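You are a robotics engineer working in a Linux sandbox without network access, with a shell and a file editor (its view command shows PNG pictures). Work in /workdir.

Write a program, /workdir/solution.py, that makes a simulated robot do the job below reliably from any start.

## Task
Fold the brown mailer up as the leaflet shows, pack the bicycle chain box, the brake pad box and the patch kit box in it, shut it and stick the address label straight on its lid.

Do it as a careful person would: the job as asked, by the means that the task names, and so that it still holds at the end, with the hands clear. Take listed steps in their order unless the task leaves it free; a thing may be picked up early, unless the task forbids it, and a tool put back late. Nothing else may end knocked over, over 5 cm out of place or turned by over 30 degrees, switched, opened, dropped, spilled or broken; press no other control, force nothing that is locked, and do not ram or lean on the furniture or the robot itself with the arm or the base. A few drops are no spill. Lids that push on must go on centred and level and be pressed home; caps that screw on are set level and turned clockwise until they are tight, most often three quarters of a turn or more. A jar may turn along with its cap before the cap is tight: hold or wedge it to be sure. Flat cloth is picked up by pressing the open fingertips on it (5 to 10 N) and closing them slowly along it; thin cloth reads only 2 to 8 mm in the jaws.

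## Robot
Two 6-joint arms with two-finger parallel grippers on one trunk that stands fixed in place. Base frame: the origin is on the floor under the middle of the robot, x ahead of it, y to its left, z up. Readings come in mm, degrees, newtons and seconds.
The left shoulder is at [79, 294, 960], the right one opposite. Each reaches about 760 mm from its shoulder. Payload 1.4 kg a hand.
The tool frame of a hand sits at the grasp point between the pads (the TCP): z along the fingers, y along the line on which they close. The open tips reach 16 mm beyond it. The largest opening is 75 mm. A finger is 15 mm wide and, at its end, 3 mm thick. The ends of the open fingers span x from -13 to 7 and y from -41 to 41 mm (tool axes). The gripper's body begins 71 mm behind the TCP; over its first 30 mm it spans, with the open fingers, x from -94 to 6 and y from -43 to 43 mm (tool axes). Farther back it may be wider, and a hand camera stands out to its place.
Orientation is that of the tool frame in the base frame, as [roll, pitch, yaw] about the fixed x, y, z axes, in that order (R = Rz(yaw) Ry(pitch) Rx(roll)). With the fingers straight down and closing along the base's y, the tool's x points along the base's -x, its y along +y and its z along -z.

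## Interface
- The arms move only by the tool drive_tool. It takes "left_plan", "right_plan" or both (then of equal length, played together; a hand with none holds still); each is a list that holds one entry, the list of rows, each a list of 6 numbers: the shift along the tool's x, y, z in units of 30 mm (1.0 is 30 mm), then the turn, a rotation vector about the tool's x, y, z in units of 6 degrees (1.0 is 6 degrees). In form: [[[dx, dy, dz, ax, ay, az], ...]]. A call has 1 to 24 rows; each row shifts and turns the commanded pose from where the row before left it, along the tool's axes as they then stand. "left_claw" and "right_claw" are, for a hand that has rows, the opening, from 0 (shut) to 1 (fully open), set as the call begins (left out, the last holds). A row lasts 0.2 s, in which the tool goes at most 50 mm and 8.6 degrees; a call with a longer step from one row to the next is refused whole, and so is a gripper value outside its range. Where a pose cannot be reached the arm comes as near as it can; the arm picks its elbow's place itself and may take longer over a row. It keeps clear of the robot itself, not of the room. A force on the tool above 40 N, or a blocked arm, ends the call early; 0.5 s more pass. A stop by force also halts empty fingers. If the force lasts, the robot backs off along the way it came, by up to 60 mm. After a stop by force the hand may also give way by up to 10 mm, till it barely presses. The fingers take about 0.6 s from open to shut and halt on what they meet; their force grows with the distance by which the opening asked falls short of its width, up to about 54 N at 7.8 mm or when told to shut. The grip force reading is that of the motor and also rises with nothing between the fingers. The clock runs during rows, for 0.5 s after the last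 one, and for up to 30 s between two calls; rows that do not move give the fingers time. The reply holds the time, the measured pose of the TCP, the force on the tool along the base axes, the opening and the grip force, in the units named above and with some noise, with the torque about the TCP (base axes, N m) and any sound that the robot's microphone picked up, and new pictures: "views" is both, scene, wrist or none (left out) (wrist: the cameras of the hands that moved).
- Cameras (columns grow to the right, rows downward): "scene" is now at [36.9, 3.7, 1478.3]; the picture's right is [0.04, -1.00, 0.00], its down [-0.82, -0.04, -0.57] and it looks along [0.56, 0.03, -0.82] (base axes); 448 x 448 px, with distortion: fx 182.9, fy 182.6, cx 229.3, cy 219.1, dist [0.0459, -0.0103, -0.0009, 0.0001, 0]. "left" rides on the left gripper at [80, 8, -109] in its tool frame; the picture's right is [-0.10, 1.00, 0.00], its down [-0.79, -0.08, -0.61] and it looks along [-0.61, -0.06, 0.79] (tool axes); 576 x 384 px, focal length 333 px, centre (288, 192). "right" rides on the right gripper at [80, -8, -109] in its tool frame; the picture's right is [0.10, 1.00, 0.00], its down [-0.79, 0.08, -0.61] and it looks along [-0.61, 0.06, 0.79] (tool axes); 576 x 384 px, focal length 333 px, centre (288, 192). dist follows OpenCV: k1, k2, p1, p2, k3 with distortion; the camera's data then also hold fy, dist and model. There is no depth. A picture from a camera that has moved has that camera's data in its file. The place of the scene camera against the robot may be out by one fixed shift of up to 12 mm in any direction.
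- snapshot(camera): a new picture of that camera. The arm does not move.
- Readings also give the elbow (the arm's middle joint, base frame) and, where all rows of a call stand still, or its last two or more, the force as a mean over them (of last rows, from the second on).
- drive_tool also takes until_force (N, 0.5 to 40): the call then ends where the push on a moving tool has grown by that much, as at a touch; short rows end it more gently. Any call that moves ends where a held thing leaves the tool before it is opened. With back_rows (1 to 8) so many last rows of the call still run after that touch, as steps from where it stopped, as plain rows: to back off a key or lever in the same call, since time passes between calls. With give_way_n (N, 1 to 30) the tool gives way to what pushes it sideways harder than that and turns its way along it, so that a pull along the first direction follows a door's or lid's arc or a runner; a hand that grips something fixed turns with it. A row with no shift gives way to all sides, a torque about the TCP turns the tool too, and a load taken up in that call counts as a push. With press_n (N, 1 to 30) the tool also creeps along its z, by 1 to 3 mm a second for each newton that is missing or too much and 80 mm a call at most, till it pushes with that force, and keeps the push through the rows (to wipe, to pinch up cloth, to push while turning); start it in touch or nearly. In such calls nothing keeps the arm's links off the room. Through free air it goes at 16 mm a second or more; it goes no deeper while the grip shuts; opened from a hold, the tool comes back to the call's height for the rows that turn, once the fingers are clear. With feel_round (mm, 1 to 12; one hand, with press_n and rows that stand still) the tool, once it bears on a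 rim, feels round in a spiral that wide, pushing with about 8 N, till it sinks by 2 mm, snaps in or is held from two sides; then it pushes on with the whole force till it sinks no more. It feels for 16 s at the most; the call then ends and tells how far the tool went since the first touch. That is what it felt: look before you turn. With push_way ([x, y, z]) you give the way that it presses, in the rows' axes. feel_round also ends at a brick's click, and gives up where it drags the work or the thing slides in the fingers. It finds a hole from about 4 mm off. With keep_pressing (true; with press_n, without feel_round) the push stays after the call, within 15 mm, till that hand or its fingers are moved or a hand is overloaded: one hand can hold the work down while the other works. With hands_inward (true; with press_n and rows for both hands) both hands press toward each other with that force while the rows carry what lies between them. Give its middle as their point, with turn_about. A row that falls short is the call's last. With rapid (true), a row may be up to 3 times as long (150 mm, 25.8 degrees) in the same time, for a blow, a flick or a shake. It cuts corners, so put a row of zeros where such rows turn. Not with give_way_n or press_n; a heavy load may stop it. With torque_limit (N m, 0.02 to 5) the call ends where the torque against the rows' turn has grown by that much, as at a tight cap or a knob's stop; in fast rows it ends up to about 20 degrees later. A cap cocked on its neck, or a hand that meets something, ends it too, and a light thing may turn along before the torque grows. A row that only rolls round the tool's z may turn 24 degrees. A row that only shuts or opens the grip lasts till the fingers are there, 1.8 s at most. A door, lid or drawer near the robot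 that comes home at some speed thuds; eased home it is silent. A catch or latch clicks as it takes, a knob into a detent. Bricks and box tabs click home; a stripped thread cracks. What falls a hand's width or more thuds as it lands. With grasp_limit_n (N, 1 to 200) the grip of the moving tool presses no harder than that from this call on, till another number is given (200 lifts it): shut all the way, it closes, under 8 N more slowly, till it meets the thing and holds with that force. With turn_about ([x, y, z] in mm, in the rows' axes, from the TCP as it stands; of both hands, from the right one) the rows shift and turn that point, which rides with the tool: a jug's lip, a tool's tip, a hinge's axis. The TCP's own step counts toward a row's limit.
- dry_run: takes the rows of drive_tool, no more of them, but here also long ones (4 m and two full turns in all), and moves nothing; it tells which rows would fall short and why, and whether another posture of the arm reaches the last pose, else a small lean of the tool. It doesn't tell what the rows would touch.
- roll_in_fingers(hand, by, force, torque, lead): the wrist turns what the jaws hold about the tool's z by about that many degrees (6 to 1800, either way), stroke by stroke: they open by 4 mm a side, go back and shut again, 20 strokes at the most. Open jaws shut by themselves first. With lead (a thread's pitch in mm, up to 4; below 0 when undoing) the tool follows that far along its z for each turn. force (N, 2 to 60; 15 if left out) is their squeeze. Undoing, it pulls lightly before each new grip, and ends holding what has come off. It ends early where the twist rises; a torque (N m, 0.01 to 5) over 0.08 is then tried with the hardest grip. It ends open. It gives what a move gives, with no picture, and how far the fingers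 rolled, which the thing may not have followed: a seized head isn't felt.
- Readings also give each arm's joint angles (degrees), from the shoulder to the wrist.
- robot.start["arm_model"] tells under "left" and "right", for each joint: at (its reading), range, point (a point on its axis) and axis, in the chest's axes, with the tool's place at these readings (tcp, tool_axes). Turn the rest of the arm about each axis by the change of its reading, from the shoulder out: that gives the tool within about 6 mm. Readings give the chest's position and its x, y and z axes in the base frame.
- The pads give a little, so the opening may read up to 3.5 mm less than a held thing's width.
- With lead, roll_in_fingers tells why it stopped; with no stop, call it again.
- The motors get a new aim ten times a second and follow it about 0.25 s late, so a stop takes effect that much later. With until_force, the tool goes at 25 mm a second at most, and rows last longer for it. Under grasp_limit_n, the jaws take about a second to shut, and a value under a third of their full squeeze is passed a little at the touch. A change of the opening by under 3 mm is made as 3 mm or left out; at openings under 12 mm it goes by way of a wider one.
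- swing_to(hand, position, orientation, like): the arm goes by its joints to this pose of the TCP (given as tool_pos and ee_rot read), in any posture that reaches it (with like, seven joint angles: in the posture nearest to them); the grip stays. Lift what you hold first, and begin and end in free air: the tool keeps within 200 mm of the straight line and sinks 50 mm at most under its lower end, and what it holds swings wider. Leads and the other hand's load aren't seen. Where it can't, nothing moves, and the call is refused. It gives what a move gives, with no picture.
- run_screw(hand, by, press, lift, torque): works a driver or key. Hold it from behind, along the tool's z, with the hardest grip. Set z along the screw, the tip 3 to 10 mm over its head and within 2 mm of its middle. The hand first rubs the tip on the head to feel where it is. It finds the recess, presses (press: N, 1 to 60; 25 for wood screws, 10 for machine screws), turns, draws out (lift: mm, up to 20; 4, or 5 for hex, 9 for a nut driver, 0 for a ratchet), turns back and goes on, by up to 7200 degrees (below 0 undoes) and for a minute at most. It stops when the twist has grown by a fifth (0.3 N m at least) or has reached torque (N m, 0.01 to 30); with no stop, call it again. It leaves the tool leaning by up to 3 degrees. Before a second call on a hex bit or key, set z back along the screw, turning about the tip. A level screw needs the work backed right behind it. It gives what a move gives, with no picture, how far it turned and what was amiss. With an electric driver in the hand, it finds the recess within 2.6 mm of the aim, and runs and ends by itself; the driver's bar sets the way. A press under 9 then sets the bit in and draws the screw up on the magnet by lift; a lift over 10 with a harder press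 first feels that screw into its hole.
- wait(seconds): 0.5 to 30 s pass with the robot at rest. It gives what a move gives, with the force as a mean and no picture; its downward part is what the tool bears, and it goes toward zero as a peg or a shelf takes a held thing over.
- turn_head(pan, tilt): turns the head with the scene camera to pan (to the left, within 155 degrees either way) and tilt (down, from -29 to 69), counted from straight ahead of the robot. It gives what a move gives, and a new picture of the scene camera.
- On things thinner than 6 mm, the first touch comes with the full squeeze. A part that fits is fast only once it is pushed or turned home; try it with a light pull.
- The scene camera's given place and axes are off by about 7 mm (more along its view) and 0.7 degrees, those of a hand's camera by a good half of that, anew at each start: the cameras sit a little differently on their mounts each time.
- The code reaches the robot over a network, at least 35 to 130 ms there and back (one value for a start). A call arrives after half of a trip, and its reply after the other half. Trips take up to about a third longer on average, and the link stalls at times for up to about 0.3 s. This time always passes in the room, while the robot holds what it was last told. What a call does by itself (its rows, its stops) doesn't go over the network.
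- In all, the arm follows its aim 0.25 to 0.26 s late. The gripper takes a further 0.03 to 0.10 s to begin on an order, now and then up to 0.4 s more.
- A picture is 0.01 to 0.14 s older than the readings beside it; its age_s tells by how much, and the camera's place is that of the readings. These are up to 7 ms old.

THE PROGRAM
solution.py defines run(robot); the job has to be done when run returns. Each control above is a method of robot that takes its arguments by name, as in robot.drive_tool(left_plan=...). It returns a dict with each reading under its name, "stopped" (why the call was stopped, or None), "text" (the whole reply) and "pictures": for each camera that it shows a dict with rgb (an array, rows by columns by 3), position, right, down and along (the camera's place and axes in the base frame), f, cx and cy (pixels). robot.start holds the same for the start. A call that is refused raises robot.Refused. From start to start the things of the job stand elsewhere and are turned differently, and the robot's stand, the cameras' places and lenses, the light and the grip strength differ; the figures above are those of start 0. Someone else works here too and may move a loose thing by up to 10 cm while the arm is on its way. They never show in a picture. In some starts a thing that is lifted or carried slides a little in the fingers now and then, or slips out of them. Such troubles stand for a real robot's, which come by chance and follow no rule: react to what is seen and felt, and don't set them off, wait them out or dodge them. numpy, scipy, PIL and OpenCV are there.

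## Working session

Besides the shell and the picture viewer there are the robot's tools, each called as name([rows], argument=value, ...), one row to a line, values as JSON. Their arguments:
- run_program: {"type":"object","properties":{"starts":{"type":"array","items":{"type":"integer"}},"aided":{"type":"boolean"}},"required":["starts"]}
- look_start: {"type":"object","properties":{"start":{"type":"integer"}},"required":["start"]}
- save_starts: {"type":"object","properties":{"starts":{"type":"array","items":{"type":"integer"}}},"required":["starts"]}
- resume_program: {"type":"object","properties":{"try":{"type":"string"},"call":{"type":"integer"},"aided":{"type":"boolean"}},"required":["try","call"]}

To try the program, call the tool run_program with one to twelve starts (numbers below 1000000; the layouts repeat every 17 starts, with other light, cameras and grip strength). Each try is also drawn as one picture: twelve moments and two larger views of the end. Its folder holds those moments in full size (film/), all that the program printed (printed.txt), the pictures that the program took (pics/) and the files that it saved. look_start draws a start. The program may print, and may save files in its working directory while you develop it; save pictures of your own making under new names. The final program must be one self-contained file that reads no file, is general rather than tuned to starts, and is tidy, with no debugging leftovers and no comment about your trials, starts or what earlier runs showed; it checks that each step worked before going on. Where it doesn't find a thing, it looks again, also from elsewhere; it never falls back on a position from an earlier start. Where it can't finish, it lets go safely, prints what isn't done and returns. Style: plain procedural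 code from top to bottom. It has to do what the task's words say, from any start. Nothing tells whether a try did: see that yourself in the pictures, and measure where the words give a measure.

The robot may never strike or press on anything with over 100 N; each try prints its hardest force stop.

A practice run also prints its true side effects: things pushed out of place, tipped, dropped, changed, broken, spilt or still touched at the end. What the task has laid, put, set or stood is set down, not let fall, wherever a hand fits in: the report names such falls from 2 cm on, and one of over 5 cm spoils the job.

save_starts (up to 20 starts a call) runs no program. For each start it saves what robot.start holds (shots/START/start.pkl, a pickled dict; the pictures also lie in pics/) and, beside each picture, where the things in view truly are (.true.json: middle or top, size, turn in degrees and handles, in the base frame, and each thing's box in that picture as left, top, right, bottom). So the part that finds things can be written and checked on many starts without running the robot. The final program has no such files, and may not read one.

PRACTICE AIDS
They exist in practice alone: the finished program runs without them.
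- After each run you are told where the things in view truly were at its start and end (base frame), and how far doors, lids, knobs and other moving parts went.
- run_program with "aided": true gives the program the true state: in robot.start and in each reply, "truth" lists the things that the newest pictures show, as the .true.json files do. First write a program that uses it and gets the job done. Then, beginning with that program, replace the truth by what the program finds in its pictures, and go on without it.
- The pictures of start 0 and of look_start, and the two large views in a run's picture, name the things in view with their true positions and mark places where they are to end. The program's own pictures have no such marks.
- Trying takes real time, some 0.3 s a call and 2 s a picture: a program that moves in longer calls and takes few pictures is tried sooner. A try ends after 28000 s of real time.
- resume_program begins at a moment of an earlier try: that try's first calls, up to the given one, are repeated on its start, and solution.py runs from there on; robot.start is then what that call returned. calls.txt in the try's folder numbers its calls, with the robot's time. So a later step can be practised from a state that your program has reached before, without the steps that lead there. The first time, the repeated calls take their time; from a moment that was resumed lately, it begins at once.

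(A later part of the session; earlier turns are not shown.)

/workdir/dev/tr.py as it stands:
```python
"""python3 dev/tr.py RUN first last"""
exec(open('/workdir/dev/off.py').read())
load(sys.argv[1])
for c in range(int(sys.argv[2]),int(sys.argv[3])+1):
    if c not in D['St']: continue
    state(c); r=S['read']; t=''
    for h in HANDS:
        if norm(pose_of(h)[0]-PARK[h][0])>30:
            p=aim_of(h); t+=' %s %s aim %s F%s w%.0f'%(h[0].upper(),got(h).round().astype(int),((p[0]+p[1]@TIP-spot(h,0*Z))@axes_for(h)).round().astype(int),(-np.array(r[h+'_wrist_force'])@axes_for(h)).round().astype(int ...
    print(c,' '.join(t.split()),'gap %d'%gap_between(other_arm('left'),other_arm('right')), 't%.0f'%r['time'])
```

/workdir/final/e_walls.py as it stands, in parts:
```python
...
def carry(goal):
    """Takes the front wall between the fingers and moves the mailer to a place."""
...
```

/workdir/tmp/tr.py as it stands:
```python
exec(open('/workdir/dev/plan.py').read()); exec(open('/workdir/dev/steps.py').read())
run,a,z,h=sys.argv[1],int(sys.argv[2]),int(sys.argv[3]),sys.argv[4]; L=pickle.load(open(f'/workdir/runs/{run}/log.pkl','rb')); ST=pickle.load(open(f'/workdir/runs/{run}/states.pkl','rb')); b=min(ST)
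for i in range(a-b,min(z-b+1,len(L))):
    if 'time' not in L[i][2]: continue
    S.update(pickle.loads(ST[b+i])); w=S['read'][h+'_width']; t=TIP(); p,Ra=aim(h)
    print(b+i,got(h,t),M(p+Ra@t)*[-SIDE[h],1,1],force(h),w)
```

run_program(starts=[1,2,5,9,12,14], aided=true)

```text
start 1: the program ran to its end; ended at 1267 s after 786 calls; force stops 1, the hardest at 40 N; side effects: none; picture: runs/086_start1/film.png
truly, at the start (base frame, mm): brown mailer middle [370.0, -9.0, 751.0], turned -98.0 degrees; bicycle chain box middle [367.0, 281.0, 760.0], turned -141.0 degrees; brown mailer inside top [374.0, -10.0, 753.0], turned -98.0 degrees; brake pad box middle [512.0, 241.0, 759.0], turned -166.0 degrees; patch kit box middle [328.0, -309.0, 760.0], turned 170.0 degrees; address label middle [419.0, -367.0, 826.0], turned -91.0 degrees; brown mailer left front ear middle [311.0, 106.0, 751.0], turned to -0.0 degrees (shut 90.0, open 0.0); brown mailer left outer wall middle [386.0, 105.0, 751.0], turned to -0.0 degrees (shut 90.0, open 0.0); brown mailer left wall top middle [391.0, 136.0, 751.0], turned to -0.0 degrees (shut 90.0, open 0.0); brown mailer left inner wall middle [395.0, 166.0, 751.0], turned to -0.0 degrees (shut 90.0, open 0.0); brown mailer right outer wall middle [353.0, -124.0, 751.0], turned to -0.0 degrees (shut 90.0, open 0.0); brown mailer right front ear middle [281.0, -104.0, 751.0], turned to -0.0 degrees (shut 90.0, open 0.0); brown mailer right wall top middle [349.0, -155.0, 751.0], turned to -0.0 degrees (shut 90.0, open 0.0); brown mailer right inner wall middle [345.0, -185.0, 751.0], turned to -0.0 degrees (shut 90.0, open 0.0); brown mailer front wall middle [294.0, 1.0, 751.0], turned to 0.0 degrees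 (shut 90.0, open 0.0); brown mailer left back ear middle [459.0, 85.0, 751.0], turned to 0.0 degrees (shut 90.0, open 0.0)
truly, at the end (base frame, mm): brown mailer middle [416.0, 78.0, 751.0], turned -90.0 degrees; bicycle chain box middle [430.0, 78.0, 763.0], turned 90.0 degrees; brown mailer inside top [420.0, 78.0, 753.0], turned -90.0 degrees; brake pad box middle [422.0, 103.0, 782.0], turned 180.0 degrees; patch kit box middle [328.0, -309.0, 760.0], turned 170.0 degrees; address label middle [419.0, -367.0, 826.0], turned -91.0 degrees; brown mailer left wall top middle [416.0, 164.0, 806.0], turned to 94.0 degrees (shut 90.0, open 0.0); brown mailer left lid wing middle [468.0, 175.0, 854.0], turned to -0.3 degrees (shut 90.0, open 0.0); brown mailer left outer wall middle [416.0, 167.0, 779.0], turned to 89.5 degrees (shut 90.0, open 0.0); brown mailer left inner wall middle [416.0, 160.0, 779.0], turned to 85.2 degrees (shut 90.0, open 0.0); label feeder middle [472.0, -369.0, 787.0], turned -91.0 degrees; brown mailer front wall middle [367.0, 79.0, 779.0], turned to 89.7 degrees (shut 90.0, open 0.0); brown mailer tuck flap middle [469.0, 78.0, 925.0], turned to -0.5 degrees (shut 90.0, open 0.0); brown mailer lid middle [467.0, 78.0, 854.0], turned to -1.1 degrees (shut 90.0, open 0.0); brown mailer back wall middle [465.0, 78.0, 779.0], turned to 89.3 degrees (shut 90.0, open 0.0); brown mailer right wall top middle [415.0, -7.0, 807.0], turned to 82.5 degrees (shut 90.0, open 0.0)
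truly, parts that move: brown mailer left front ear turns from 90 (shut) to 0 (open) degrees: -0 at the start, -28.6 to 137.7 on the way, 89.4 at the end; brown mailer left outer wall turns from 90 (shut) to 0 (open) degrees: -0 at the start, -0 to 90.4 on the way, 89.5 at the end; brown mailer left wall top turns from 90 (shut) to 0 (open) degrees: -0 at the start, -1.6 to 99.4 on the way, 94 at the end; brown mailer left inner wall turns from 90 (shut) to 0 (open) degrees: -0 at the start, -0.1 to 111.5 on the way, 85.2 at the end; brown mailer right outer wall turns from 90 (shut) to 0 (open) degrees: -0 at the start, -0 to 90.5 on the way, 89.5 at the end; brown mailer right front ear turns from 90 (shut) to 0 (open) degrees: -0 at the start, -28.6 to 137 on the way, 89.4 at the end; brown mailer right wall top turns from 90 (shut) to 0 (open) degrees: -0 at the start, -0 to 99.4 on the way, 82.5 at the end; brown mailer right inner wall turns from 90 (shut) to 0 (open) degrees: -0 at the start, -0.1 to 111.4 on the way, 96.7 at the end
Trouble while folding the left side wall: the arm was stopped: stopped in row 1 (right hand): the force on the tool passed its limit at 40 N (the readings are from after the stop); the commanded pose is now the measured one
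Trouble while packing the patch kit box: the patch kit box is not between the fingers
Trouble while packing the patch kit box: row 1 steps farther than a row can; nothing moved

start 2: the program ran to its end; ended at 209 s after 128 calls; force stops 0; side effects: none; picture: runs/086_start2/film.png
truly, at the start (base frame, mm): brown mailer middle [465.0, -18.0, 751.0], turned -94.0 degrees; bicycle chain box middle [426.0, 272.0, 760.0], turned 103.0 degrees; brown mailer inside top [469.0, -19.0, 753.0], turned -94.0 degrees; patch kit box middle [453.0, -437.0, 760.0], turned 0.0 degrees; address label middle [599.0, -314.0, 826.0], turned -80.0 degrees; brown mailer right front ear middle [382.0, -118.0, 751.0], turned to -0.0 degrees (shut 90.0, open 0.0); brown mailer right inner wall middle [452.0, -195.0, 751.0], turned to -0.0 degrees (shut 90.0, open 0.0); brown mailer right wall top middle [454.0, -165.0, 751.0], turned to -0.0 degrees (shut 90.0, open 0.0); brown mailer left front ear middle [398.0, 93.0, 751.0], turned to -0.0 degrees (shut 90.0, open 0.0); brown mailer right outer wall middle [456.0, -134.0, 751.0], turned to -0.0 degrees (shut 90.0, open 0.0); brown mailer front wall middle [389.0, -13.0, 751.0], turned to 0.0 degrees (shut 90.0, open 0.0); brown mailer left outer wall middle [474.0, 97.0, 751.0], turned to -0.0 degrees (shut 90.0, open 0.0); brown mailer left wall top middle [476.0, 128.0, 751.0], turned to -0.0 degrees (shut 90.0, open 0.0); brown mailer left inner wall middle [478.0, 158.0, 751.0], turned to -0.0 degrees (shut 90.0, open 0.0); brown mailer right back ear middle [532.0, -130.0, 751.0], turned to 0.0 degrees (shut 90.0, open 0.0); brown mailer left back ear middle [548.0, 82.0, 751.0], turned to 0.0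 degrees (shut 90.0, open 0.0)
truly, at the end (base frame, mm): brown mailer middle [465.0, -18.0, 751.0], turned -94.0 degrees; bicycle chain box middle [426.0, 272.0, 760.0], turned 103.0 degrees; brown mailer inside top [469.0, -19.0, 753.0], turned -94.0 degrees; brake pad box middle [596.0, 279.0, 759.0], turned 172.0 degrees; patch kit box middle [453.0, -437.0, 760.0], turned 0.0 degrees; brown mailer left back ear middle [548.0, 82.0, 751.0], turned to 0.0 degrees (shut 90.0, open 0.0); brown mailer back wall middle [542.0, -24.0, 751.0], turned to -0.0 degrees (shut 90.0, open 0.0); brown mailer left lid wing middle [624.0, 67.0, 751.0], turned to 0.0 degrees (shut 90.0, open 0.0); brown mailer lid middle [616.0, -30.0, 751.0], turned to -0.0 degrees (shut 90.0, open 0.0); brown mailer left outer wall middle [474.0, 97.0, 751.0], turned to -0.0 degrees (shut 90.0, open 0.0); brown mailer left wall top middle [476.0, 128.0, 751.0], turned to -0.0 degrees (shut 90.0, open 0.0); brown mailer left inner wall middle [478.0, 158.0, 751.0], turned to -0.0 degrees (shut 90.0, open 0.0); brown mailer tuck flap middle [687.0, -35.0, 751.0], turned to -0.0 degrees (shut 90.0, open 0.0); brown mailer left front ear middle [398.0, 93.0, 751.0], turned to -0.0 degrees (shut 90.0, open 0.0); brown mailer right back ear middle [532.0, -130.0, 751.0], turned to 0.0 degrees (shut 90.0, open 0.0); brown mailer right lid wing middle [609.0, -126.0, 751.0], turned to 0.0 degrees (shut 90.0, open 0.0)
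truly, parts that move: brown mailer right front ear turns from 90 (shut) to 0 (open) degrees: -0 at the start, -0 to -0 on the way, -0 at the end; brown mailer right inner wall turns from 90 (shut) to 0 (open) degrees: -0 at the start, -0 to -0 on the way, -0 at the end; brown mailer right wall top turns from 90 (shut) to 0 (open) degrees: -0 at the start, -0 to -0 on the way, -0 at the end; brown mailer left front ear turns from 90 (shut) to 0 (open) degrees: -0 at the start, -0 to -0 on the way, -0 at the end; brown mailer right outer wall turns from 90 (shut) to 0 (open) degrees: -0 at the start, -0 to -0 on the way, -0 at the end; brown mailer front wall turns from 90 (shut) to 0 (open) degrees: 0 at the start, 0 to 0 on the way, 0 at the end; brown mailer left outer wall turns from 90 (shut) to 0 (open) degrees: -0 at the start, -0 to -0 on the way, -0 at the end; brown mailer left wall top turns from 90 (shut) to 0 (open) degrees: -0 at the start, -0 to -0 on the way, -0 at the end

start 5: the program ran to its end; ended at 1144 s after 673 calls; force stops 1, the hardest at 40 N; side effects: none; picture: runs/086_start5/film.png
truly, at the start (base frame, mm): brown mailer middle [442.0, 130.0, 751.0], turned -99.0 degrees; bicycle chain box middle [641.0, 286.0, 760.0], turned 112.0 degrees; brown mailer inside top [446.0, 129.0, 753.0], turned -99.0 degrees; brake pad box middle [359.0, 370.0, 759.0], turned -67.0 degrees; patch kit box middle [485.0, -286.0, 760.0], turned -64.0 degrees; address label middle [558.0, -169.0, 826.0], turned -76.0 degrees; brown mailer right inner wall middle [415.0, -45.0, 751.0], turned to -0.0 degrees (shut 90.0, open 0.0); brown mailer right wall top middle [420.0, -16.0, 751.0], turned to -0.0 degrees (shut 90.0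, open 0.0); brown mailer right front ear middle [352.0, 36.0, 751.0], turned to -0.0 degrees (shut 90.0, open 0.0); brown mailer right outer wall middle [424.0, 15.0, 751.0], turned to -0.0 degrees (shut 90.0, open 0.0); brown mailer left front ear middle [384.0, 246.0, 751.0], turned to -0.0 degrees (shut 90.0, open 0.0); brown mailer front wall middle [367.0, 141.0, 751.0], turned to 0.0 degrees (shut 90.0, open 0.0); brown mailer right back ear middle [500.0, 13.0, 751.0], turned to 0.0 degrees (shut 90.0, open 0.0); brown mailer left outer wall middle [460.0, 244.0, 751.0], turned to -0.0 degrees (shut 90.0, open 0.0); brown mailer left wall top middle [465.0, 275.0, 751.0], turned to -0.0 degrees (shut 90.0, open 0.0); brown mailer left inner wall middle [469.0, 304.0, 751.0], turned to -0.0 degrees (shut 90.0, open 0.0)
truly, at the end (base frame, mm): brown mailer middle [417.0, 70.0, 751.0], turned -93.0 degrees; bicycle chain box middle [429.0, 65.0, 763.0], turned 88.0 degrees; brown mailer inside top [421.0, 69.0, 753.0], turned -93.0 degrees; brake pad box middle [429.0, 92.0, 782.0], turned -6.0 degrees; patch kit box middle [420.0, 41.0, 783.0], turned 0.0 degrees; address label middle [558.0, -169.0, 826.0], turned -76.0 degrees; brown mailer left wall top middle [424.0, 197.0, 792.0], turned to 57.3 degrees (shut 90.0, open 0.0); brown mailer left inner wall middle [422.0, 172.0, 804.0], turned to 60.3 degrees (shut 90.0, open 0.0); brown mailer left front ear middle [393.0, 157.0, 778.0], turned to 86.0 degrees (shut 90.0, open 0.0); brown mailer left outer wall middle [423.0, 178.0, 770.0], turned to 42.7 degrees (shut 90.0, open 0.0); brown mailer left lid wing middle [474.0, 163.0, 854.0], turned to -1.0 degrees (shut 90.0, open 0.0); brown mailer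 left back ear middle [450.0, 155.0, 778.0], turned to 83.7 degrees (shut 90.0, open 0.0); brown mailer front wall middle [367.0, 72.0, 779.0], turned to 88.4 degrees (shut 90.0, open 0.0); brown mailer tuck flap middle [472.0, 66.0, 925.0], turned to -0.0 degrees (shut 90.0, open 0.0); brown mailer lid middle [469.0, 67.0, 854.0], turned to -1.0 degrees (shut 90.0, open 0.0); brown mailer back wall middle [466.0, 67.0, 779.0], turned to 88.8 degrees (shut 90.0, open 0.0)
truly, parts that move: brown mailer right inner wall turns from 90 (shut) to 0 (open) degrees: -0 at the start, -0.1 to 111.2 on the way, 95.3 at the end; brown mailer right wall top turns from 90 (shut) to 0 (open) degrees: -0 at the start, -0 to 99.3 on the way, 83.9 at the end; brown mailer right front ear turns from 90 (shut) to 0 (open) degrees: -0 at the start, -27.8 to 137.2 on the way, 89.4 at the end; brown mailer right outer wall turns from 90 (shut) to 0 (open) degrees: -0 at the start, -0 to 90.5 on the way, 89.5 at the end; brown mailer left front ear turns from 90 (shut) to 0 (open) degrees: -0 at the start, -27.8 to 148 on the way, 86 at the end; brown mailer front wall turns from 90 (shut) to 0 (open) degrees: 0 at the start, 0 to 148.1 on the way, 88.4 at the end; brown mailer right back ear turns from 90 (shut) to 0 (open) degrees: 0 at the start, -5.4 to 147 on the way, 89.4 at the end; brown mailer left outer wall turns from 90 (shut) to 0 (open) degrees: -0 at the start, -0 to 90.4 on the way, 42.7 at the end
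Trouble while folding the left side wall: the arm was stopped: stopped in row 1 (right hand): the force on the tool passed its limit at 40 N (the readings are from after the stop); the commanded pose is now the measured one
Trouble while packing the brake pad box: the brake pad box is not between the fingers
Trouble while folding the right wing: the side wall is not between the fingers
Trouble while folding the right wing: the side wall is not between the fingers

start 9: the program ran to its end; ended at 841 s after 496 calls; force stops 0; side effects: spares mailer right side is still touched; spares mailer right inner is still touched; picture: runs/086_start9/film.png
truly, at the start (base frame, mm): brown mailer middle [490.0, 159.0, 751.0], turned -114.0 degrees; bicycle chain box middle [536.0, 423.0, 760.0], turned 92.0 degrees; brown mailer inside top [494.0, 157.0, 753.0], turned -114.0 degrees; brake pad box middle [377.0, 361.0, 759.0], turned -174.0 degrees; patch kit box middle [438.0, -170.0, 760.0], turned -178.0 degrees; address label middle [536.0, -156.0, 826.0], turned -124.0 degrees; brown mailer right inner wall middle [418.0, -3.0, 751.0], turned to -0.0 degrees (shut 90.0, open 0.0); brown mailer front wall middle [421.0, 190.0, 751.0], turned to 0.0 degrees (shut 90.0, open 0.0); brown mailer right wall top middle [430.0, 25.0, 751.0], turned to -0.0 degrees (shut 90.0, open 0.0); brown mailer right front ear middle [378.0, 93.0, 751.0], turned to -0.0 degrees (shut 90.0, open 0.0); brown mailer right outer wall middle [443.0, 53.0, 751.0], turned to -0.0 degrees (shut 90.0, open 0.0); brown mailer left front ear middle [465.0, 286.0, 751.0], turned to -0.0 degrees (shut 90.0, open 0.0); brown mailer right back ear middle [515.0, 31.0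, 751.0], turned to 0.0 degrees (shut 90.0, open 0.0); brown mailer left outer wall middle [538.0, 264.0, 751.0], turned to -0.0 degrees (shut 90.0, open 0.0); brown mailer left wall top middle [550.0, 293.0, 751.0], turned to -0.0 degrees (shut 90.0, open 0.0); brown mailer back wall middle [560.0, 127.0, 751.0], turned to -0.0 degrees (shut 90.0, open 0.0)
truly, at the end (base frame, mm): brown mailer middle [158.0, -264.0, 975.0], turned -60.0 degrees; bicycle chain box middle [536.0, 423.0, 760.0], turned 92.0 degrees; brown mailer inside top [162.0, -262.0, 974.0], turned -60.0 degrees; brake pad box middle [370.0, 419.0, 759.0], turned -180.0 degrees; patch kit box middle [436.0, -275.0, 760.0], turned -180.0 degrees; address label middle [536.0, -156.0, 826.0], turned -124.0 degrees; brown mailer right wall top middle [223.0, -324.0, 1026.0], turned to 58.2 degrees (shut 90.0, open 0.0); brown mailer right inner wall middle [212.0, -327.0, 1004.0], turned to 121.2 degrees (shut 90.0, open 0.0); brown mailer right outer wall middle [213.0, -334.0, 1000.0], turned to 90.5 degrees (shut 90.0, open 0.0); brown mailer right front ear middle [186.0, -345.0, 1018.0], turned to 89.9 degrees (shut 90.0, open 0.0); brown mailer right back ear middle [239.0, -315.0, 987.0], turned to 89.9 degrees (shut 90.0, open 0.0); brown mailer right lid wing middle [301.0, -292.0, 1032.0], turned to 0.1 degrees (shut 90.0, open 0.0); brown mailer front wall middle [126.0, -282.0, 1023.0], turned to 77.5 degrees (shut 90.0, open 0.0); brown mailer back wall middle [211.0, -233.0, 974.0], turned to 77.5 degrees (shut 90.0, open 0.0); brown mailer lid middle [252.0, -208.0, 1031.0], turned to -0.7 degrees (shut 90.0, open 0.0); brown mailer tuck flap middle [292.0, -185.0, 1085.0], turned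 to -0.0 degrees (shut 90.0, open 0.0)
truly, parts that move: brown mailer right inner wall turns from 90 (shut) to 0 (open) degrees: -0 at the start, -0.1 to 122 on the way, 121.2 at the end; brown mailer front wall turns from 90 (shut) to 0 (open) degrees: 0 at the start, 0 to 148.9 on the way, 77.5 at the end; brown mailer right wall top turns from 90 (shut) to 0 (open) degrees: -0 at the start, -0.1 to 86.5 on the way, 58.2 at the end; brown mailer right front ear turns from 90 (shut) to 0 (open) degrees: -0 at the start, -29.1 to 140.1 on the way, 89.9 at the end; brown mailer right outer wall turns from 90 (shut) to 0 (open) degrees: -0 at the start, -0 to 97.2 on the way, 90.5 at the end; brown mailer left front ear turns from 90 (shut) to 0 (open) degrees: -0 at the start, -29.1 to 138 on the way, 62.1 at the end; brown mailer right back ear turns from 90 (shut) to 0 (open) degrees: 0 at the start, -3.7 to 145.5 on the way, 89.9 at the end; brown mailer left outer wall turns from 90 (shut) to 0 (open) degrees: -0 at the start, -0 to 7.1 on the way, 7.1 at the end
Trouble while folding the right side wall: the arm was stopped: stopped in row 6 (right hand): the arm was blocked (hand on something outside); the commanded pose is now the measured one
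Trouble while folding the right side wall: the arm was stopped: stopped in row 6 (right hand): the arm was blocked; the commanded pose is now the measured one

start 12: the program ran to its end; ended at 664 s after 374 calls; force stops 0; side effects: spares mailer on the floor; picture: runs/086_start12/film.png
truly, at the start (base frame, mm): brown mailer middle [404.0, 88.0, 751.0], turned -74.0 degrees; bicycle chain box middle [394.0, 456.0, 760.0], turned -21.0 degrees; brown mailer inside top [408.0, 89.0, 753.0], turned -74.0 degrees; brake pad box middle [646.0, 288.0, 759.0], turned -110.0 degrees; patch kit box middle [405.0, -228.0, 760.0], turned 27.0 degrees; address label middle [615.0, -127.0, 826.0], turned -114.0 degrees; brown mailer left wall top middle [363.0, 229.0, 751.0], turned to -0.0 degrees (shut 90.0, open 0.0); brown mailer left inner wall middle [355.0, 258.0, 751.0], turned to -0.0 degrees (shut 90.0, open 0.0); brown mailer left outer wall middle [372.0, 199.0, 751.0], turned to -0.0 degrees (shut 90.0, open 0.0); brown mailer left front ear middle [302.0, 169.0, 751.0], turned to -0.0 degrees (shut 90.0, open 0.0); brown mailer right front ear middle [361.0, -35.0, 751.0], turned to -0.0 degrees (shut 90.0, open 0.0); brown mailer left back ear middle [447.0, 211.0, 751.0], turned to 0.0 degrees (shut 90.0, open 0.0); brown mailer front wall middle [331.0, 67.0, 751.0], turned to 0.0 degrees (shut 90.0, open 0.0); brown mailer right outer wall middle [436.0, -24.0, 751.0], turned to -0.0 degrees (shut 90.0, open 0.0); brown mailer right wall top middle [445.0, -53.0, 751.0], turned to -0.0 degrees (shut 90.0, open 0.0); brown mailer right inner wall middle [453.0, -82.0, 751.0], turned to -0.0 degrees (shut 90.0, open 0.0)
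truly, at the end (base frame, mm): brown mailer middle [217.0, -437.0, 50.0], turned 145.0 degrees; bicycle chain box middle [394.0, 456.0, 760.0], turned -21.0 degrees; brown mailer inside top [216.0, -438.0, 46.0], turned 145.0 degrees; brake pad box middle [646.0, 288.0, 759.0], turned -110.0 degrees; patch kit box middle [410.0, -274.0, 760.0], turned 0.0 degrees; address label middle [615.0, -127.0, 826.0], turned -114.0 degrees
truly, parts that move: brown mailer left wall top turns from 90 (shut) to 0 (open) degrees: -0 at the start, -0 to 0.4 on the way, 0.4 at the end; brown mailer left inner wall turns from 90 (shut) to 0 (open) degrees: -0 at the start, -0 to -0 on the way, -0 at the end; brown mailer left outer wall turns from 90 (shut) to 0 (open) degrees: -0 at the start, -0 to 2.3 on the way, 1.6 at the end; brown mailer left front ear turns from 90 (shut) to 0 (open) degrees: -0 at the start, -29.3 to 139.5 on the way, 78.1 at the end; brown mailer right front ear turns from 90 (shut) to 0 (open) degrees: -0 at the start, -29.3 to 137.1 on the way, 89.1 at the end; brown mailer left back ear turns from 90 (shut) to 0 (open) degrees: 0 at the start, -18.3 to 144.4 on the way, 82 at the end; brown mailer front wall turns from 90 (shut) to 0 (open) degrees: 0 at the start, -0.1 to 149 on the way, 85.6 at the end; brown mailer right outer wall turns from 90 (shut) to 0 (open) degrees: -0 at the start, -0 to 90.8 on the way, 88 at the end
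Trouble while folding the right side wall: the arm was stopped: stopped in row 2 (left hand): the arm was blocked (forearm on something outside); the commanded pose is now the measured one

start 14: the program ran to its end; ended at 966 s after 563 calls; force stops 0; side effects: spares mailer right side is still touched; spares mailer right inner is still touched; picture: runs/086_start14/film.png
truly, at the start (base frame, mm): brown mailer middle [391.0, 9.0, 751.0], turned -75.0 degrees; bicycle chain box middle [347.0, 275.0, 760.0], turned 164.0 degrees; brown mailer inside top [395.0, 10.0, 753.0], turned -75.0 degrees; brake pad box middle [479.0, 351.0, 759.0], turned 74.0 degrees; patch kit box middle [298.0, -409.0, 760.0], turned -71.0 degrees; address label middle [509.0, -216.0, 826.0], turned -91.0 degrees; brown mailer left front ear middle [291.0, 92.0, 751.0], turned to -0.0 degrees (shut 90.0, open 0.0); brown mailer left wall top middle [353.0, 151.0, 751.0], turned to -0.0 degrees (shut 90.0, open 0.0); brown mailer left inner wall middle [346.0, 180.0, 751.0], turned to -0.0 degrees (shut 90.0, open 0.0); brown mailer left outer wall middle [361.0, 121.0, 751.0], turned to -0.0 degrees (shut 90.0, open 0.0); brown mailer right front ear middle [346.0, -113.0, 751.0], turned to -0.0 degrees (shut 90.0, open 0.0); brown mailer left back ear middle [436.0, 131.0, 751.0], turned to 0.0 degrees (shut 90.0, open 0.0); brown mailer front wall middle [317.0, -11.0, 751.0], turned to 0.0 degrees (shut 90.0, open 0.0); brown mailer right outer wall middle [421.0, -103.0, 751.0], turned to -0.0 degrees (shut 90.0, open 0.0); brown mailer right wall top middle [429.0, -133.0, 751.0], turned to -0.0 degrees (shut 90.0, open 0.0); brown mailer right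 inner wall middle [437.0, -162.0, 751.0], turned to -0.0 degrees (shut 90.0, open 0.0)
truly, at the end (base frame, mm): brown mailer middle [172.0, -294.0, 1011.0], turned -61.0 degrees; bicycle chain box middle [463.0, 382.0, 771.0], turned -177.0 degrees; brown mailer inside top [175.0, -292.0, 1009.0], turned -61.0 degrees; brake pad box middle [503.0, 340.0, 759.0], turned 69.0 degrees; patch kit box middle [298.0, -409.0, 760.0], turned -71.0 degrees; address label middle [509.0, -216.0, 826.0], turned -91.0 degrees; brown mailer right inner wall middle [230.0, -352.0, 1042.0], turned to 121.0 degrees (shut 90.0, open 0.0); brown mailer right outer wall middle [231.0, -359.0, 1040.0], turned to 90.5 degrees (shut 90.0, open 0.0); brown mailer right wall top middle [247.0, -344.0, 1059.0], turned to 58.5 degrees (shut 90.0, open 0.0); brown mailer right front ear middle [209.0, -364.0, 1066.0], turned to 89.9 degrees (shut 90.0, open 0.0); brown mailer right back ear middle [258.0, -344.0, 1013.0], turned to 89.9 degrees (shut 90.0, open 0.0); brown mailer front wall middle [154.0, -296.0, 1069.0], turned to 78.1 degrees (shut 90.0, open 0.0); brown mailer back wall middle [225.0, -268.0, 983.0], turned to 64.9 degrees (shut 90.0, open 0.0); brown mailer right lid wing middle [334.0, -316.0, 1015.0], turned to 0.1 degrees (shut 90.0, open 0.0); brown mailer lid middle [287.0, -232.0, 1004.0], turned to -1.4 degrees (shut 90.0, open 0.0); brown mailer left front ear middle [122.0, -208.0, 1046.0], turned to 62.9 degrees (shut 90.0, open 0.0)
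truly, parts that move: brown mailer left front ear turns from 90 (shut) to 0 (open) degrees: -0 at the start, -27.8 to 139.6 on the way, 62.9 at the end; brown mailer left wall top turns from 90 (shut) to 0 (open) degrees: -0 at the start, -0 to 6.8 on the way, 0.5 at the end; brown mailer left inner wall turns from 90 (shut) to 0 (open) degrees: -0 at the start, -0 to 5.8 on the way, 0.5 at the end; brown mailer left outer wall turns from 90 (shut) to 0 (open) degrees: -0 at the start, -12.9 to 6 on the way, 1.7 at the end; brown mailer right front ear turns from 90 (shut) to 0 (open) degrees: -0 at the start, -27.8 to 151.9 on the way, 89.9 at the end; brown mailer left back ear turns from 90 (shut) to 0 (open) degrees: 0 at the start, -18.1 to 143.9 on the way, 25.4 at the end; brown mailer front wall turns from 90 (shut) to 0 (open) degrees: 0 at the start, 0 to 148.5 on the way, 78.1 at the end; brown mailer right outer wall turns from 90 (shut) to 0 (open) degrees: -0 at the start, -0 to 99.2 on the way, 90.5 at the end
Trouble while moving the brake pad box aside: the brake pad box is not between the fingers
Trouble while folding the right side wall: the arm was stopped: stopped in row 6 (right hand): the arm was blocked (hand on something outside); the commanded pose is now the measured one
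Trouble while folding the right side wall: the arm was stopped: stopped in row 2 (right hand): the arm was blocked; the commanded pose is now the measured one
```

```bash
cd /workdir; for d in runs/086*; do echo "== $d"; grep -E "STEP|TROUBLE|CRASH|END|!!" $d/out.txt | sed -E 's/STEP //; s/folding the //; s/ \(the readings.*//; s/the commanded pose.*//' | cut -c1-150 | tr '\n' '|'; echo; done
```

```text
== runs/086_start1
55 moving the bicycle chain box aside |76 moving the brake pad box aside |95 raising the front and back walls |189 back wall |210 front wall |242 right ears |275 left ears |308 right side wall |387 !! w 2 (right hand): the held thing left the tool; |395 !! heard: click|420 left side wall |603 !! at 40 N|603 TROUBLE the arm was stopped: stopped in row 1 (right hand): the force on the tool passed its limit at 40 N|617 left side wall |641 !! ow 2 (left hand): the held thing left the tool; |647 !! heard: click|668 packing the bicycle chain box |715 packing the brake pad box |746 packing the patch kit box |751 !!  can: row 1 (row 1: the arm would meet the robot's body; short by 19.0 mm and 0.0 degrees)|752 !!  can: row 1 (row 1: the arm would meet the robot's body; short by 14.0 mm and 2.0 degrees)|753 !!  can: row 1 (row 1: the arm would meet the robot's body; short by 15.0 mm and 2.0 degrees)|754 !!  can: row 1 (row 1: the arm would meet the robot's body; short by 14.0 mm and 2.0 degrees)|755 !! m can: row 1 (row 1: the arm would meet the robot's body; short by 9.0 mm and 1.0 degrees)|756 TROUBLE the patch kit box is not between the fingers |760 !! row 5 (row 5: joint 4 at its end (1 is at the shoulder); short by 11.0 mm and 5.0 degrees)|767 packing the patch kit box |770 !! m can: row 6 (row 6: the arm would meet the robot's body; short by 3.0 mm and 3.0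 degrees)|772 !!  can: row 1 (row 1: the arm would meet the robot's body; short by 20.0 mm and 0.0 degrees)|773 !!  can: row 1 (row 1: the arm would meet the robot's body; short by 24.0 mm and 4.0 degrees)|774 !!  can: row 1 (row 1: the arm would meet the robot's body; short by 23.0 mm and 4.0 degrees)|774 TROUBLE row 1 steps farther than a row can; nothing moved |778 !!  row 7 (row 7: joint 4 at its end (1 is at the shoulder); short by 4.0 mm and 1.0 degrees)|785 packing the patch kit box |CRASH [('run', 1253), ('main', 1193), ('work', 1186), ('require', 305)] RuntimeError('packing the patch kit box did not succeed')|END calls 785 sim 1267.0 real 2358 cpu 95|
== runs/086_start12
54 moving the patch kit box aside |73 raising the front and back walls |150 back wall |174 front wall |206 right ears |238 left ears |271 right side wall |351 !! w 2 (right hand): the held thing left the tool; |353 !! arm was blocked (forearm on something outside); |353 TROUBLE the arm was stopped: stopped in row 2 (left hand): the arm was blocked (forearm on something outside); |361 !! heard: thud, thud|372 !! row 1 (row 1: joint 4 at its end (1 is at the shoulder); short by 23.0 mm and 4.0 degrees)|CRASH [('main', 1193), ('work', 1189), ('look', 600), ('find_mailer', 533), ('require', 305)] RuntimeError('the mailer was not found')|END calls 374 sim 664.2 real 1245 cpu 62|
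== runs/086_start14
85 moving the bicycle chain box aside |106 moving the brake pad box aside |116 TROUBLE the brake pad box is not between the fingers |126 moving the brake pad box aside |129 raising the front and back walls |218 back wall |242 front wall |274 right ears |309 left ears |342 right side wall |432 !! he arm was blocked (hand on something outside); |432 TROUBLE the arm was stopped: stopped in row 6 (right hand): the arm was blocked (hand on something outside); |447 right side wall |501 !! w 2 (right hand): the held thing left the tool; |532 !! ped in row 2 (right hand): the arm was blocked; |532 TROUBLE the arm was stopped: stopped in row 2 (right hand): the arm was blocked; |CRASH [('main', 1193), ('work', 1189), ('look', 600), ('find_mailer', 533), ('require', 305)] RuntimeError('the mailer was not found')|END calls 563 sim 965.5 real 1766 cpu 95|
== runs/086_start2
CRASH [('run', 1253), ('main', 1193), ('prepare', 1180), ('look_at', 639), ('require', 305)] RuntimeError('the label could not be measured')|END calls 128 sim 208.8 real 256 cpu 24|
== runs/086_start5
54 moving the brake pad box aside |71 raising the front and back walls |148 back wall |172 front wall |204 right ears |240 left ears |273 right side wall |352 !! w 2 (right hand): the held thing left the tool; |358 !! heard: click|381 left side wall |456 !! at 40 N|456 TROUBLE the arm was stopped: stopped in row 1 (right hand): the force on the tool passed its limit at 40 N|470 left side wall |486 packing the bicycle chain box |496 packing the bicycle chain box |527 packing the brake pad box |537 TROUBLE the brake pad box is not between the fingers |540 !! m can: row 5 (row 5: the arm would meet the robot's body; short by 5.0 mm and 0.0 degrees)|547 packing the brake pad box |585 packing the patch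 kit box |616 right wing |624 TROUBLE the side wall is not between the fingers |634 right wing |663 TROUBLE the side wall is not between the fingers |673 right wing |CRASH [('run', 1253), ('main', 1193), ('work', 1186), ('require', 305)] RuntimeError('right wing did not succeed')|END calls 673 sim 1143.7 real 2006 cpu 93|
== runs/086_start9
55 moving the brake pad box aside |76 moving the patch kit box aside |97 raising the front and back walls |187 back wall |211 front wall |243 right ears |277 left ears |310 right side wall |402 !! he arm was blocked (hand on something outside); |402 TROUBLE the arm was stopped: stopped in row 6 (right hand): the arm was blocked (hand on something outside); |416 right side wall |474 !! ped in row 6 (right hand): the arm was blocked; |474 TROUBLE the arm was stopped: stopped in row 6 (right hand): the arm was blocked; |494 !! row 1 (row 1: joint 4 at its end (1 is at the shoulder); short by 33.0 mm and 6.0 degrees)|495 !! row 1 (row 1: joint 4 at its end (1 is at the shoulder); short by 20.0 mm and 2.0 degrees)|CRASH [('main', 1193), ('work', 1189), ('look', 600), ('find_mailer', 533), ('require', 305)] RuntimeError('the mailer was not found')|END calls 496 sim 840.4 real 1529 cpu 80|
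```

```bash
cd /workdir
cat > seg.sh <<'E'
# sh seg.sh RUN first last [grep -v]
echo "== $1"; awk -v a=$2 -v b=$3 '$1+0>=a && $1+0<=b' /workdir/runs/$1/out.txt | grep -Ev "${4:-@@catch|sight|route|TROUBLE}" | sed -E 's/\. / /g; s/\.\]/]/g; s/ +/ /g; s/\[ /[/g; s/ ?\(the readings.*//; s/; the commanded.*//' | cut -c1-${W:-170}
E
sh seg.sh 086_start9 305 418; sh seg.sh 086_start14 338 448;  sh seg.sh 086_start12 268 360
```

```text
== 086_start9
310 look 0.91 at [413 76 -94] err [6.6 -2 -0.9] rwt+10 | fw=82 bw=76 lfe=77 lbe=80 rfe=79 rbe=83
310 STEP folding the right side wall 
331 @caught r [191 -21 33] [-7 0 -2] w51 rwt=17 riw=18 B[1 0 0] t0
341 @under r [192 5 3] [-1 0 -1] w40 row=2 rwt=6 riw=7 B[0 1 -1] t0
344 @in r [146 6 5] [-2 1 -1] w41 row=12 rwt=13 riw=12 B[0 1 -1] t0
348 @creased r [145 3 7] [-4 2 -11] w18 row=0 rwt=86 B[0 1 -1] t0
358 look 0.93 at [412 77 -94] err [5.3 -0.9 -0.6] | fw=82 bw=76 lfe=77 lbe=80 rfe=79 rbe=83 rwt~86 riw~11
375 @up r [68 3 85] [-6 2 -5] w62 fw=80 rfe=138 row=96 rwt=45 rbe=120 B[0 0 0] t0
379 @rolled r [64 17 63] [-4 -2 -11] w41 fw=76 rfe=124 rwt=62 riw=9 bw=72 rbe=114 B[0 0 0] t0
390 @drawn l [86 -3 51] [-3 -1 -19] w45 lfe=82 rfe=134 row=94 rwt=63 rbe=108 lbe=82 B[0 0 0] t0
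395 @rolled r [74 20 57] [-4 6 -21] w26 rfe=113 row=93 rwt=72 riw=25 B[0 0 0] t0
398 @squeezed r [61 28 53] [0 -0 -6] w0 rfe=90 row=90 rwt=70 riw=45 rbe=100 B[0 1 0] t0
399 @@push r [65 11 26] [2 -0 -2] w0 9 
400 @@push r [65 7 22] [4 -2 -7] w0 14 
401 @@push r [63 3 17] [5 -2 -10] w0 18 
402 !! he arm was blocked (hand on something outside)
416 look 0.94 at [403 32 -90] err [5.3 -1.2 -0.2] rfe-76 rwt+15 riw-12 | fw=82 bw=74 lfe=77 lbe=80 rfe=81 rbe=83 row=55 rwt=48 riw=51
416 STEP folding the right side wall 
== 086_start14
342 look 0.94 at [417 74 -90] err [7.6 0.9 -0.1] lwt+5 | fw=81 bw=75 lfe=78 lbe=81 rfe=78 rbe=84
342 STEP folding the right side wall 
363 @caught r [191 -23 34] [-8 1 -1] w50 riw=18 rwt=19 B[2 1 0] t0
373 @under r [193 7 4] [-1 1 -0] w40 row=2 B[2 1 0] t0
376 @in r [146 6 7] [-1 0 0] w40 riw=12 rwt=14 row=12 B[3 1 0] t0
380 @creased r [146 1 8] [-5 3 -12] w18 rwt=86 row=0 B[3 1 0] t0
390 look 0.90 at [415 75 -90] err [4.8 1.7 0.4] | fw=81 bw=75 lfe=78 lbe=81 rfe=78 rbe=84 rwt~86 riw~11
407 @up r [71 14 85] [-4 -0 -4] w62 rfe=105 rwt=45 row=93 rbe=100 B[1 0 0] t0
411 @rolled r [61 14 66] [-2 2 -12] w40 rfe=126 rwt=62 row=99 fw=73 bw=71 rbe=122 B[1 0 0] t0
420 @drawn l [81 -3 51] [-3 -1 -19] w45 lfe=93 rfe=150 rwt=67 lbe=88 rbe=114 B[1 0 0] t0
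425 @rolled r [71 17 58] [-4 9 -23] w25 riw=19 rwt=72 B[1 0 0] t0
428 @squeezed r [60 29 58] [1 1 -8] w0 lfe=118 rfe=107 riw=26 rwt=77 lbe=113 row=92 bw=69 rbe=106 B[6 1 3] t0
429 @@push r [66 9 27] [3 -1 -2] w0 9 
430 @@push r [66 4 22] [4 -2 -6] w0 14 
431 @@push r [64 -5 14] [5 -3 -6] w0 18 
432 !! he arm was blocked (hand on something outside)
446 resync right [-2.8 -0.3 -13.9] 
447 look 0.89 at [410 33 -83] err [5.7 0.9 0.4] l-8 tf+12 llw+4 lwt+6 liw-4 rfe-10 rbe-4 rlw+6 rwt-21 riw+21 | fw=78 bw=69 lfe=78 lbe=81 rfe=86 rbe=84 row=57 rwt=48 riw=5
447 STEP folding the right side wall 
== 086_start12
271 look 0.93 at [417 79 -92] err [6 -2 -0.7] lwt+4 row-4 rwt+8 | fw=82 bw=77 lfe=78 lbe=82 rfe=77 rbe=80
271 STEP folding the right side wall 
286 @caught r [188 -26 38] [-7 1 -2] w50 riw=24 rwt=18 B[2 0 0] t0
296 @under r [192 4 5] [-1 0 -1] w40 B[1 1 0] t0
299 @in r [145 5 5] [-1 -1 -2] w40 riw=16 row=11 rwt=12 B[1 1 0] t0
303 @creased r [144 0 7] [-5 1 -9] w18 row=0 rwt=81 B[1 1 0] t0
313 look 0.95 at [416 80 -92] err [4.9 -1.4 0.4] | fw=82 bw=77 lfe=78 lbe=82 rfe=77 rbe=80 rwt~81 riw=11
330 @up r [73 -2 71] [-2 0 0] w63 fw=80 rfe=89 row=90 rwt=39 rbe=89 B[0 0 1] t0
334 @rolled r [70 4 49] [-3 2 -3] w40 riw=36 rwt=71 rbe=95 B[0 0 1] t0
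345 @drawn l [82 1 51] [-1 1 -19] w46 lfe=94 lbe=99 riw=29 rwt=75 rbe=90 B[1 2 1] t0
350 @rolled r [75 3 20] [-1 0 -2] w26 fw=91 riw=60 rwt=98 B[1 2 1] t0
351 !! w 2 (right hand): the held thing left the tool
353 !! arm was blocked (forearm on something outside)
```

```bash
cd /workdir; python3 dev/tr.py 086_start9 362 378 | sed -E 's/L .*w0 R/R/'; python3 dev/tr.py 086_start14 395 407 | sed -E 's/L .*w0 R/R/'; python3 dev/tr.py 086_start12 318 330 | sed -E 's/L .*w0 R/R/';  python3 dev/tr.py 086_start12 349 356
```

```text
362 R [126 1 35] aim [123 -2 35] F[-1 1 -1] w74 gap 87 t641
363 R [122 1 32] aim [111 -3 36] F[-4 1 -1] w74 gap 84 t642
364 R [116 0 32] aim [103 -4 40] F[-3 1 -1] w75 gap 79 t642
365 R [115 0 33] aim [101 -4 44] F[-3 1 -4] w75 gap 78 t643
366 R [112 0 38] aim [96 -5 54] F[-3 -1 2] w75 gap 73 t644
367 R [106 -1 53] aim [92 -5 71] F[-2 -1 2] w75 gap 62 t646
368 R [99 -2 65] aim [88 -5 83] F[-1 -1 3] w75 gap 54 t646
369 R [93 -3 73] aim [81 -3 94] F[-1 0 4] w75 gap 48 t648
370 R [82 -3 81] aim [ 70 -1 101] F[-2 1 2] w75 gap 39 t648
371 R [72 4 90] aim [ 62 1 104] F[-3 0 -2] w75 gap 34 t649
372 R [72 4 90] aim [63 -2 96] F[-2 -1 -1] w74 gap 34 t650
373 R [72 4 90] aim [64 -6 88] F[-3 1 -2] w74 gap 33 t651
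374 R [68 3 85] aim [ 66 -10 68] F[-6 2 -5] w62 gap 28 t652
375 R [68 3 85] aim [ 66 -10 68] F[-6 2 -5] w62 gap 28 t652
376 R [64 16 76] aim [ 72 -12 41] F[-4 1 -6] w50 gap 25 t654
377 R [64 18 69] aim [ 82 -26 19] F[ -3 -1 -10] w45 gap 23 t655
378 R [64 17 63] aim [ 92 -37 6] F[ -4 -2 -11] w41 gap 16 t656
395 R [121 2 33] aim [110 1 38] F[-2 2 -2] w75 gap 82 t700
396 R [116 1 33] aim [103 -1 42] F[-3 1 1] w75 gap 77 t701
397 R [114 0 33] aim [101 -2 45] F[-2 0 0] w75 gap 76 t702
398 R [113 0 39] aim [97 -3 55] F[-2 0 2] w75 gap 71 t703
399 R [106 -1 54] aim [92 -3 69] F[-2 0 2] w75 gap 61 t704
400 R [99 -2 65] aim [87 -3 81] F[-1 -1 1] w75 gap 53 t705
401 R [93 -2 73] aim [80 -2 91] F[-1 -3 3] w75 gap 48 t706
402 R [81 -2 82] aim [69 0 99] F[-2 0 4] w75 gap 39 t707
403 R [72 4 91] aim [ 61 2 100] F[-3 3 1] w75 gap 35 t708
404 R [72 4 91] aim [62 -1 91] F[-4 1 -2] w75 gap 34 t709
405 R [71 3 90] aim [64 -5 82] F[-2 1 -2] w75 gap 34 t710
406 R [71 14 85] aim [67 -9 63] F[-4 0 -4] w62 gap 29 t711
407 R [71 14 85] aim [67 -9 63] F[-4 0 -4] w62 gap 29 t711
318 R [119 1 32] aim [110 2 36] F[-2 1 -1] w74 gap 86 t586
319 R [116 1 32] aim [105 1 40] F[-2 0 -1] w74 gap 83 t588
320 R [115 0 33] aim [103 1 44] F[-4 0 1] w74 gap 82 t588
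321 R [112 0 41] aim [98 0 54] F[-3 -2 -1] w74 gap 76 t590
322 R [107 0 53] aim [95 0 67] F[-2 1 4] w74 gap 67 t590
323 R [100 0 65] aim [89 -1 80] F[-1 -2 3] w74 gap 59 t592
324 R [93 -1 75] aim [81 -1 90] F[-1 -1 2] w74 gap 52 t592
325 R [82 -2 82] aim [71 -1 96] F[-1 0 1] w74 gap 43 t593
326 R [71 1 89] aim [62 2 96] F[-3 1 2] w74 gap 37 t594
327 R [72 2 86] aim [65 1 90] F[-3 2 -2] w74 gap 36 t595
328 R [72 2 85] aim [67 0 87] F[-2 0 -1] w74 gap 35 t596
329 R [73 -2 71] aim [68 -2 72] F[-2 0 0] w63 gap 36 t597
330 R [73 -2 71] aim [68 -2 72] F[-2 0 0] w63 gap 36 t597
349 L [81 1 51] aim [ 80 -40 10] F[ -2 2 -22] w46 R [75 3 20] aim [87 -8 0] F[-1 0 -2] w26 gap 13 t621
350 L [81 1 51] aim [ 80 -40 10] F[ -2 2 -22] w46 R [75 3 20] aim [87 -8 0] F[-1 0 -2] w26 gap 13 t621
351 L [82 4 54] aim [82 4 54] F[0 1 0] w46 R [81 6 21] aim [81 6 21] F[ 2 -1 0] w16 gap 17 t623
352 L [ 70 -12 35] aim [ 80 -40 10] F[ 0 0 -4] w46 R [80 5 21] aim [81 6 21] F[0 1 0] w16 gap 12 t625
353 L [69 -9 35] aim [69 -9 35] F[1 0 0] w46 R [81 3 17] aim [81 3 17] F[ 1 -1 0] w16 gap 15 t627
354 L [69 -9 35] aim [69 -9 35] F[0 0 0] w46 R [81 3 17] aim [81 3 17] F[-1 0 0] w16 gap 15 t628
355 L [ 70 -10 35] aim [69 -9 35] F[0 1 0] w60 R [81 3 17] aim [81 3 17] F[-1 -1 0] w16 gap 16 t629
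356 L [ 85 -12 79] aim [84 -8 83] F[-1 1 2] w60 R [81 3 17] aim [81 3 17] F[-1 1 0] w16 gap 8 t631
```

```bash
cd /workdir; sh seg.sh 086_start9 417 490; sh seg.sh 086_start14 448 540;  python3 dev/tr.py 086_start9 472 480
```

```text
== 086_start9
437 look 0.91 at [413 73 -91] err [7.3 -1.3 -0.6] rfe-71 rwt+10 riw-9 | fw=83 bw=74 lfe=77 lbe=80 rfe=81 rbe=83 row=53 rwt=48 riw=51
449 @up r [73 2 74] [-2 1 0] w62 rfe=89 row=90 rbe=91 B[1 1 0] t0
453 @rolled r [69 5 46] [-2 -0 -2] w40 rwt=54 riw=60 rbe=93 B[1 1 0] t0
462 @drawn l [78 -36 11] [-1 3 -1] w46 fw=73 lfe=60 rfe=87 row=83 rwt=56 riw=63 rbe=87 B[-5 10 2] t0
467 @rolled r [72 6 27] [2 0 -5] w23 lfe=56 rfe=89 row=89 rwt=61 riw=97 rbe=89 B[-5 9 2] t0
470 @squeezed r [77 5 25] [2 -0 -4] w8 lfe=58 row=90 rwt=58 riw=122 B[-5 10 1] t0
471 @@push r [77 2 23] [1 0 -10] w11 9 
472 @@push r [77 0 22] [0 -1 -15] w11 14 
473 @@push r [79 -1 19] [1 -1 -19] w11 18 
474 !! ped in row 6 (right hand): the arm was blocked
489 look 0.21 at [412 71 -91] err [135 29.5 -50.7] fw+7 rfe-80 rbe-9 row-37 riw-80 | fw=76 bw=76 lfe~58 lbe=79 rfe=90 rbe=90 row=90 rwt=57 riw=122
490 found [242 -206 -176] [306 -368 582] 0.31 at [242 -206 -176] err [68 27 -116] fw+6 rfe-80 rbe-9 row-37 riw-80
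== 086_start14
468 look 0.88 at [404 80 -92] err [2.2 1.5 -0.6] tf+6 llw+4 lwt+5 rfe-6 rbe-8 rwt-26 riw+19 | fw=78 bw=70 lfe=78 lbe=81 rfe=86 rbe=84 row=57 rwt=48 riw=52
482 @up r [74 -2 69] [-1 1 -1] w62 rfe=90 rwt=44 row=90 rbe=90 B[-1 1 0] t0
486 @rolled r [72 3 49] [-2 0 0] w42 riw=60 rwt=53 row=87 rbe=88 B[-1 1 0] t0
497 @drawn l [84 -40 14] [-1 0 -1] w46 lfe=56 rfe=85 riw=62 row=75 rbe=83 B[-10 17 4] t0
501 !! w 2 (right hand): the held thing left the tool
504 @rolled r [79 -1 7] [3 -1 -5] w25 lfe=41 rfe=89 riw=111 lbe=74 row=90 rbe=89 B[-16 2 1] t0
507 @squeezed r [87 -3 10] [1 -0 1] w8 lfe=39 riw=122 rwt=57 B[-17 1 0] t1
512 @squeezed r [87 -3 11] [1 -1 2] w9 lfe=41 lbe=67 B[-18 1 0] t1
513 @@push r [88 -7 8] [0 0 -10] w9 9 
518 @squeezed r [87 -3 12] [1 2 1] w9 lfe=39 B[-17 0 0] t1
519 @@push r [89 -6 8] [1 -0 -10] w9 9 
525 @locked r [88 -3 11] [2 -1 1] w22 lfe=38 riw=116 rwt=54 B[-19 -4 1] t0
532 !! ped in row 2 (right hand): the arm was blocked
540 resync right [1.6 -6.4 19.9] 
472 L [ 77 -35 11] aim [ 83 -39 11] F[-1 0 0] w46 R [77 0 22] aim [122 -53 -35] F[ 0 -1 -15] w11 gap 16 t796
473 L [ 77 -35 11] aim [ 83 -39 11] F[ 0 0 -1] w46 R [79 -1 19] aim [135 -70 -47] F[ 1 -1 -19] w11 gap 16 t797
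474 L [ 77 -33 11] aim [ 77 -33 11] F[0 0 0] w46 R [75 6 23] aim [75 6 23] F[-1 1 -2] w11 gap 16 t800
475 L [ 77 -33 11] aim [ 77 -33 11] F[0 1 0] w46 R [74 5 23] aim [75 6 23] F[ 0 0 -2] w11 gap 15 t801
476 L [ 76 -31 11] aim [ 77 -33 11] F[0 0 0] w60 R [74 5 23] aim [75 6 23] F[ 0 0 -1] w11 gap 15 t802
477 L [ 91 -31 57] aim [ 90 -28 59] F[0 0 0] w60 R [74 5 23] aim [75 6 23] F[ 0 -1 -2] w11 gap 24 t804
478 L [ 91 -30 57] aim [ 90 -28 59] F[-1 0 1] w60 R [73 4 23] aim [74 5 23] F[ 1 0 -1] w11 gap 23 t804
479 L [ 91 -30 57] aim [ 90 -28 59] F[0 0 1] w60 R [74 2 21] aim [74 5 23] F[ 1 1 -1] w26 gap 23 t806
480 L [ 91 -30 57] aim [ 90 -28 59] F[0 0 2] w60 R [ 81 -35 51] aim [ 75 -27 61] F[ 2 -1 2] w26 gap 41 t807
```

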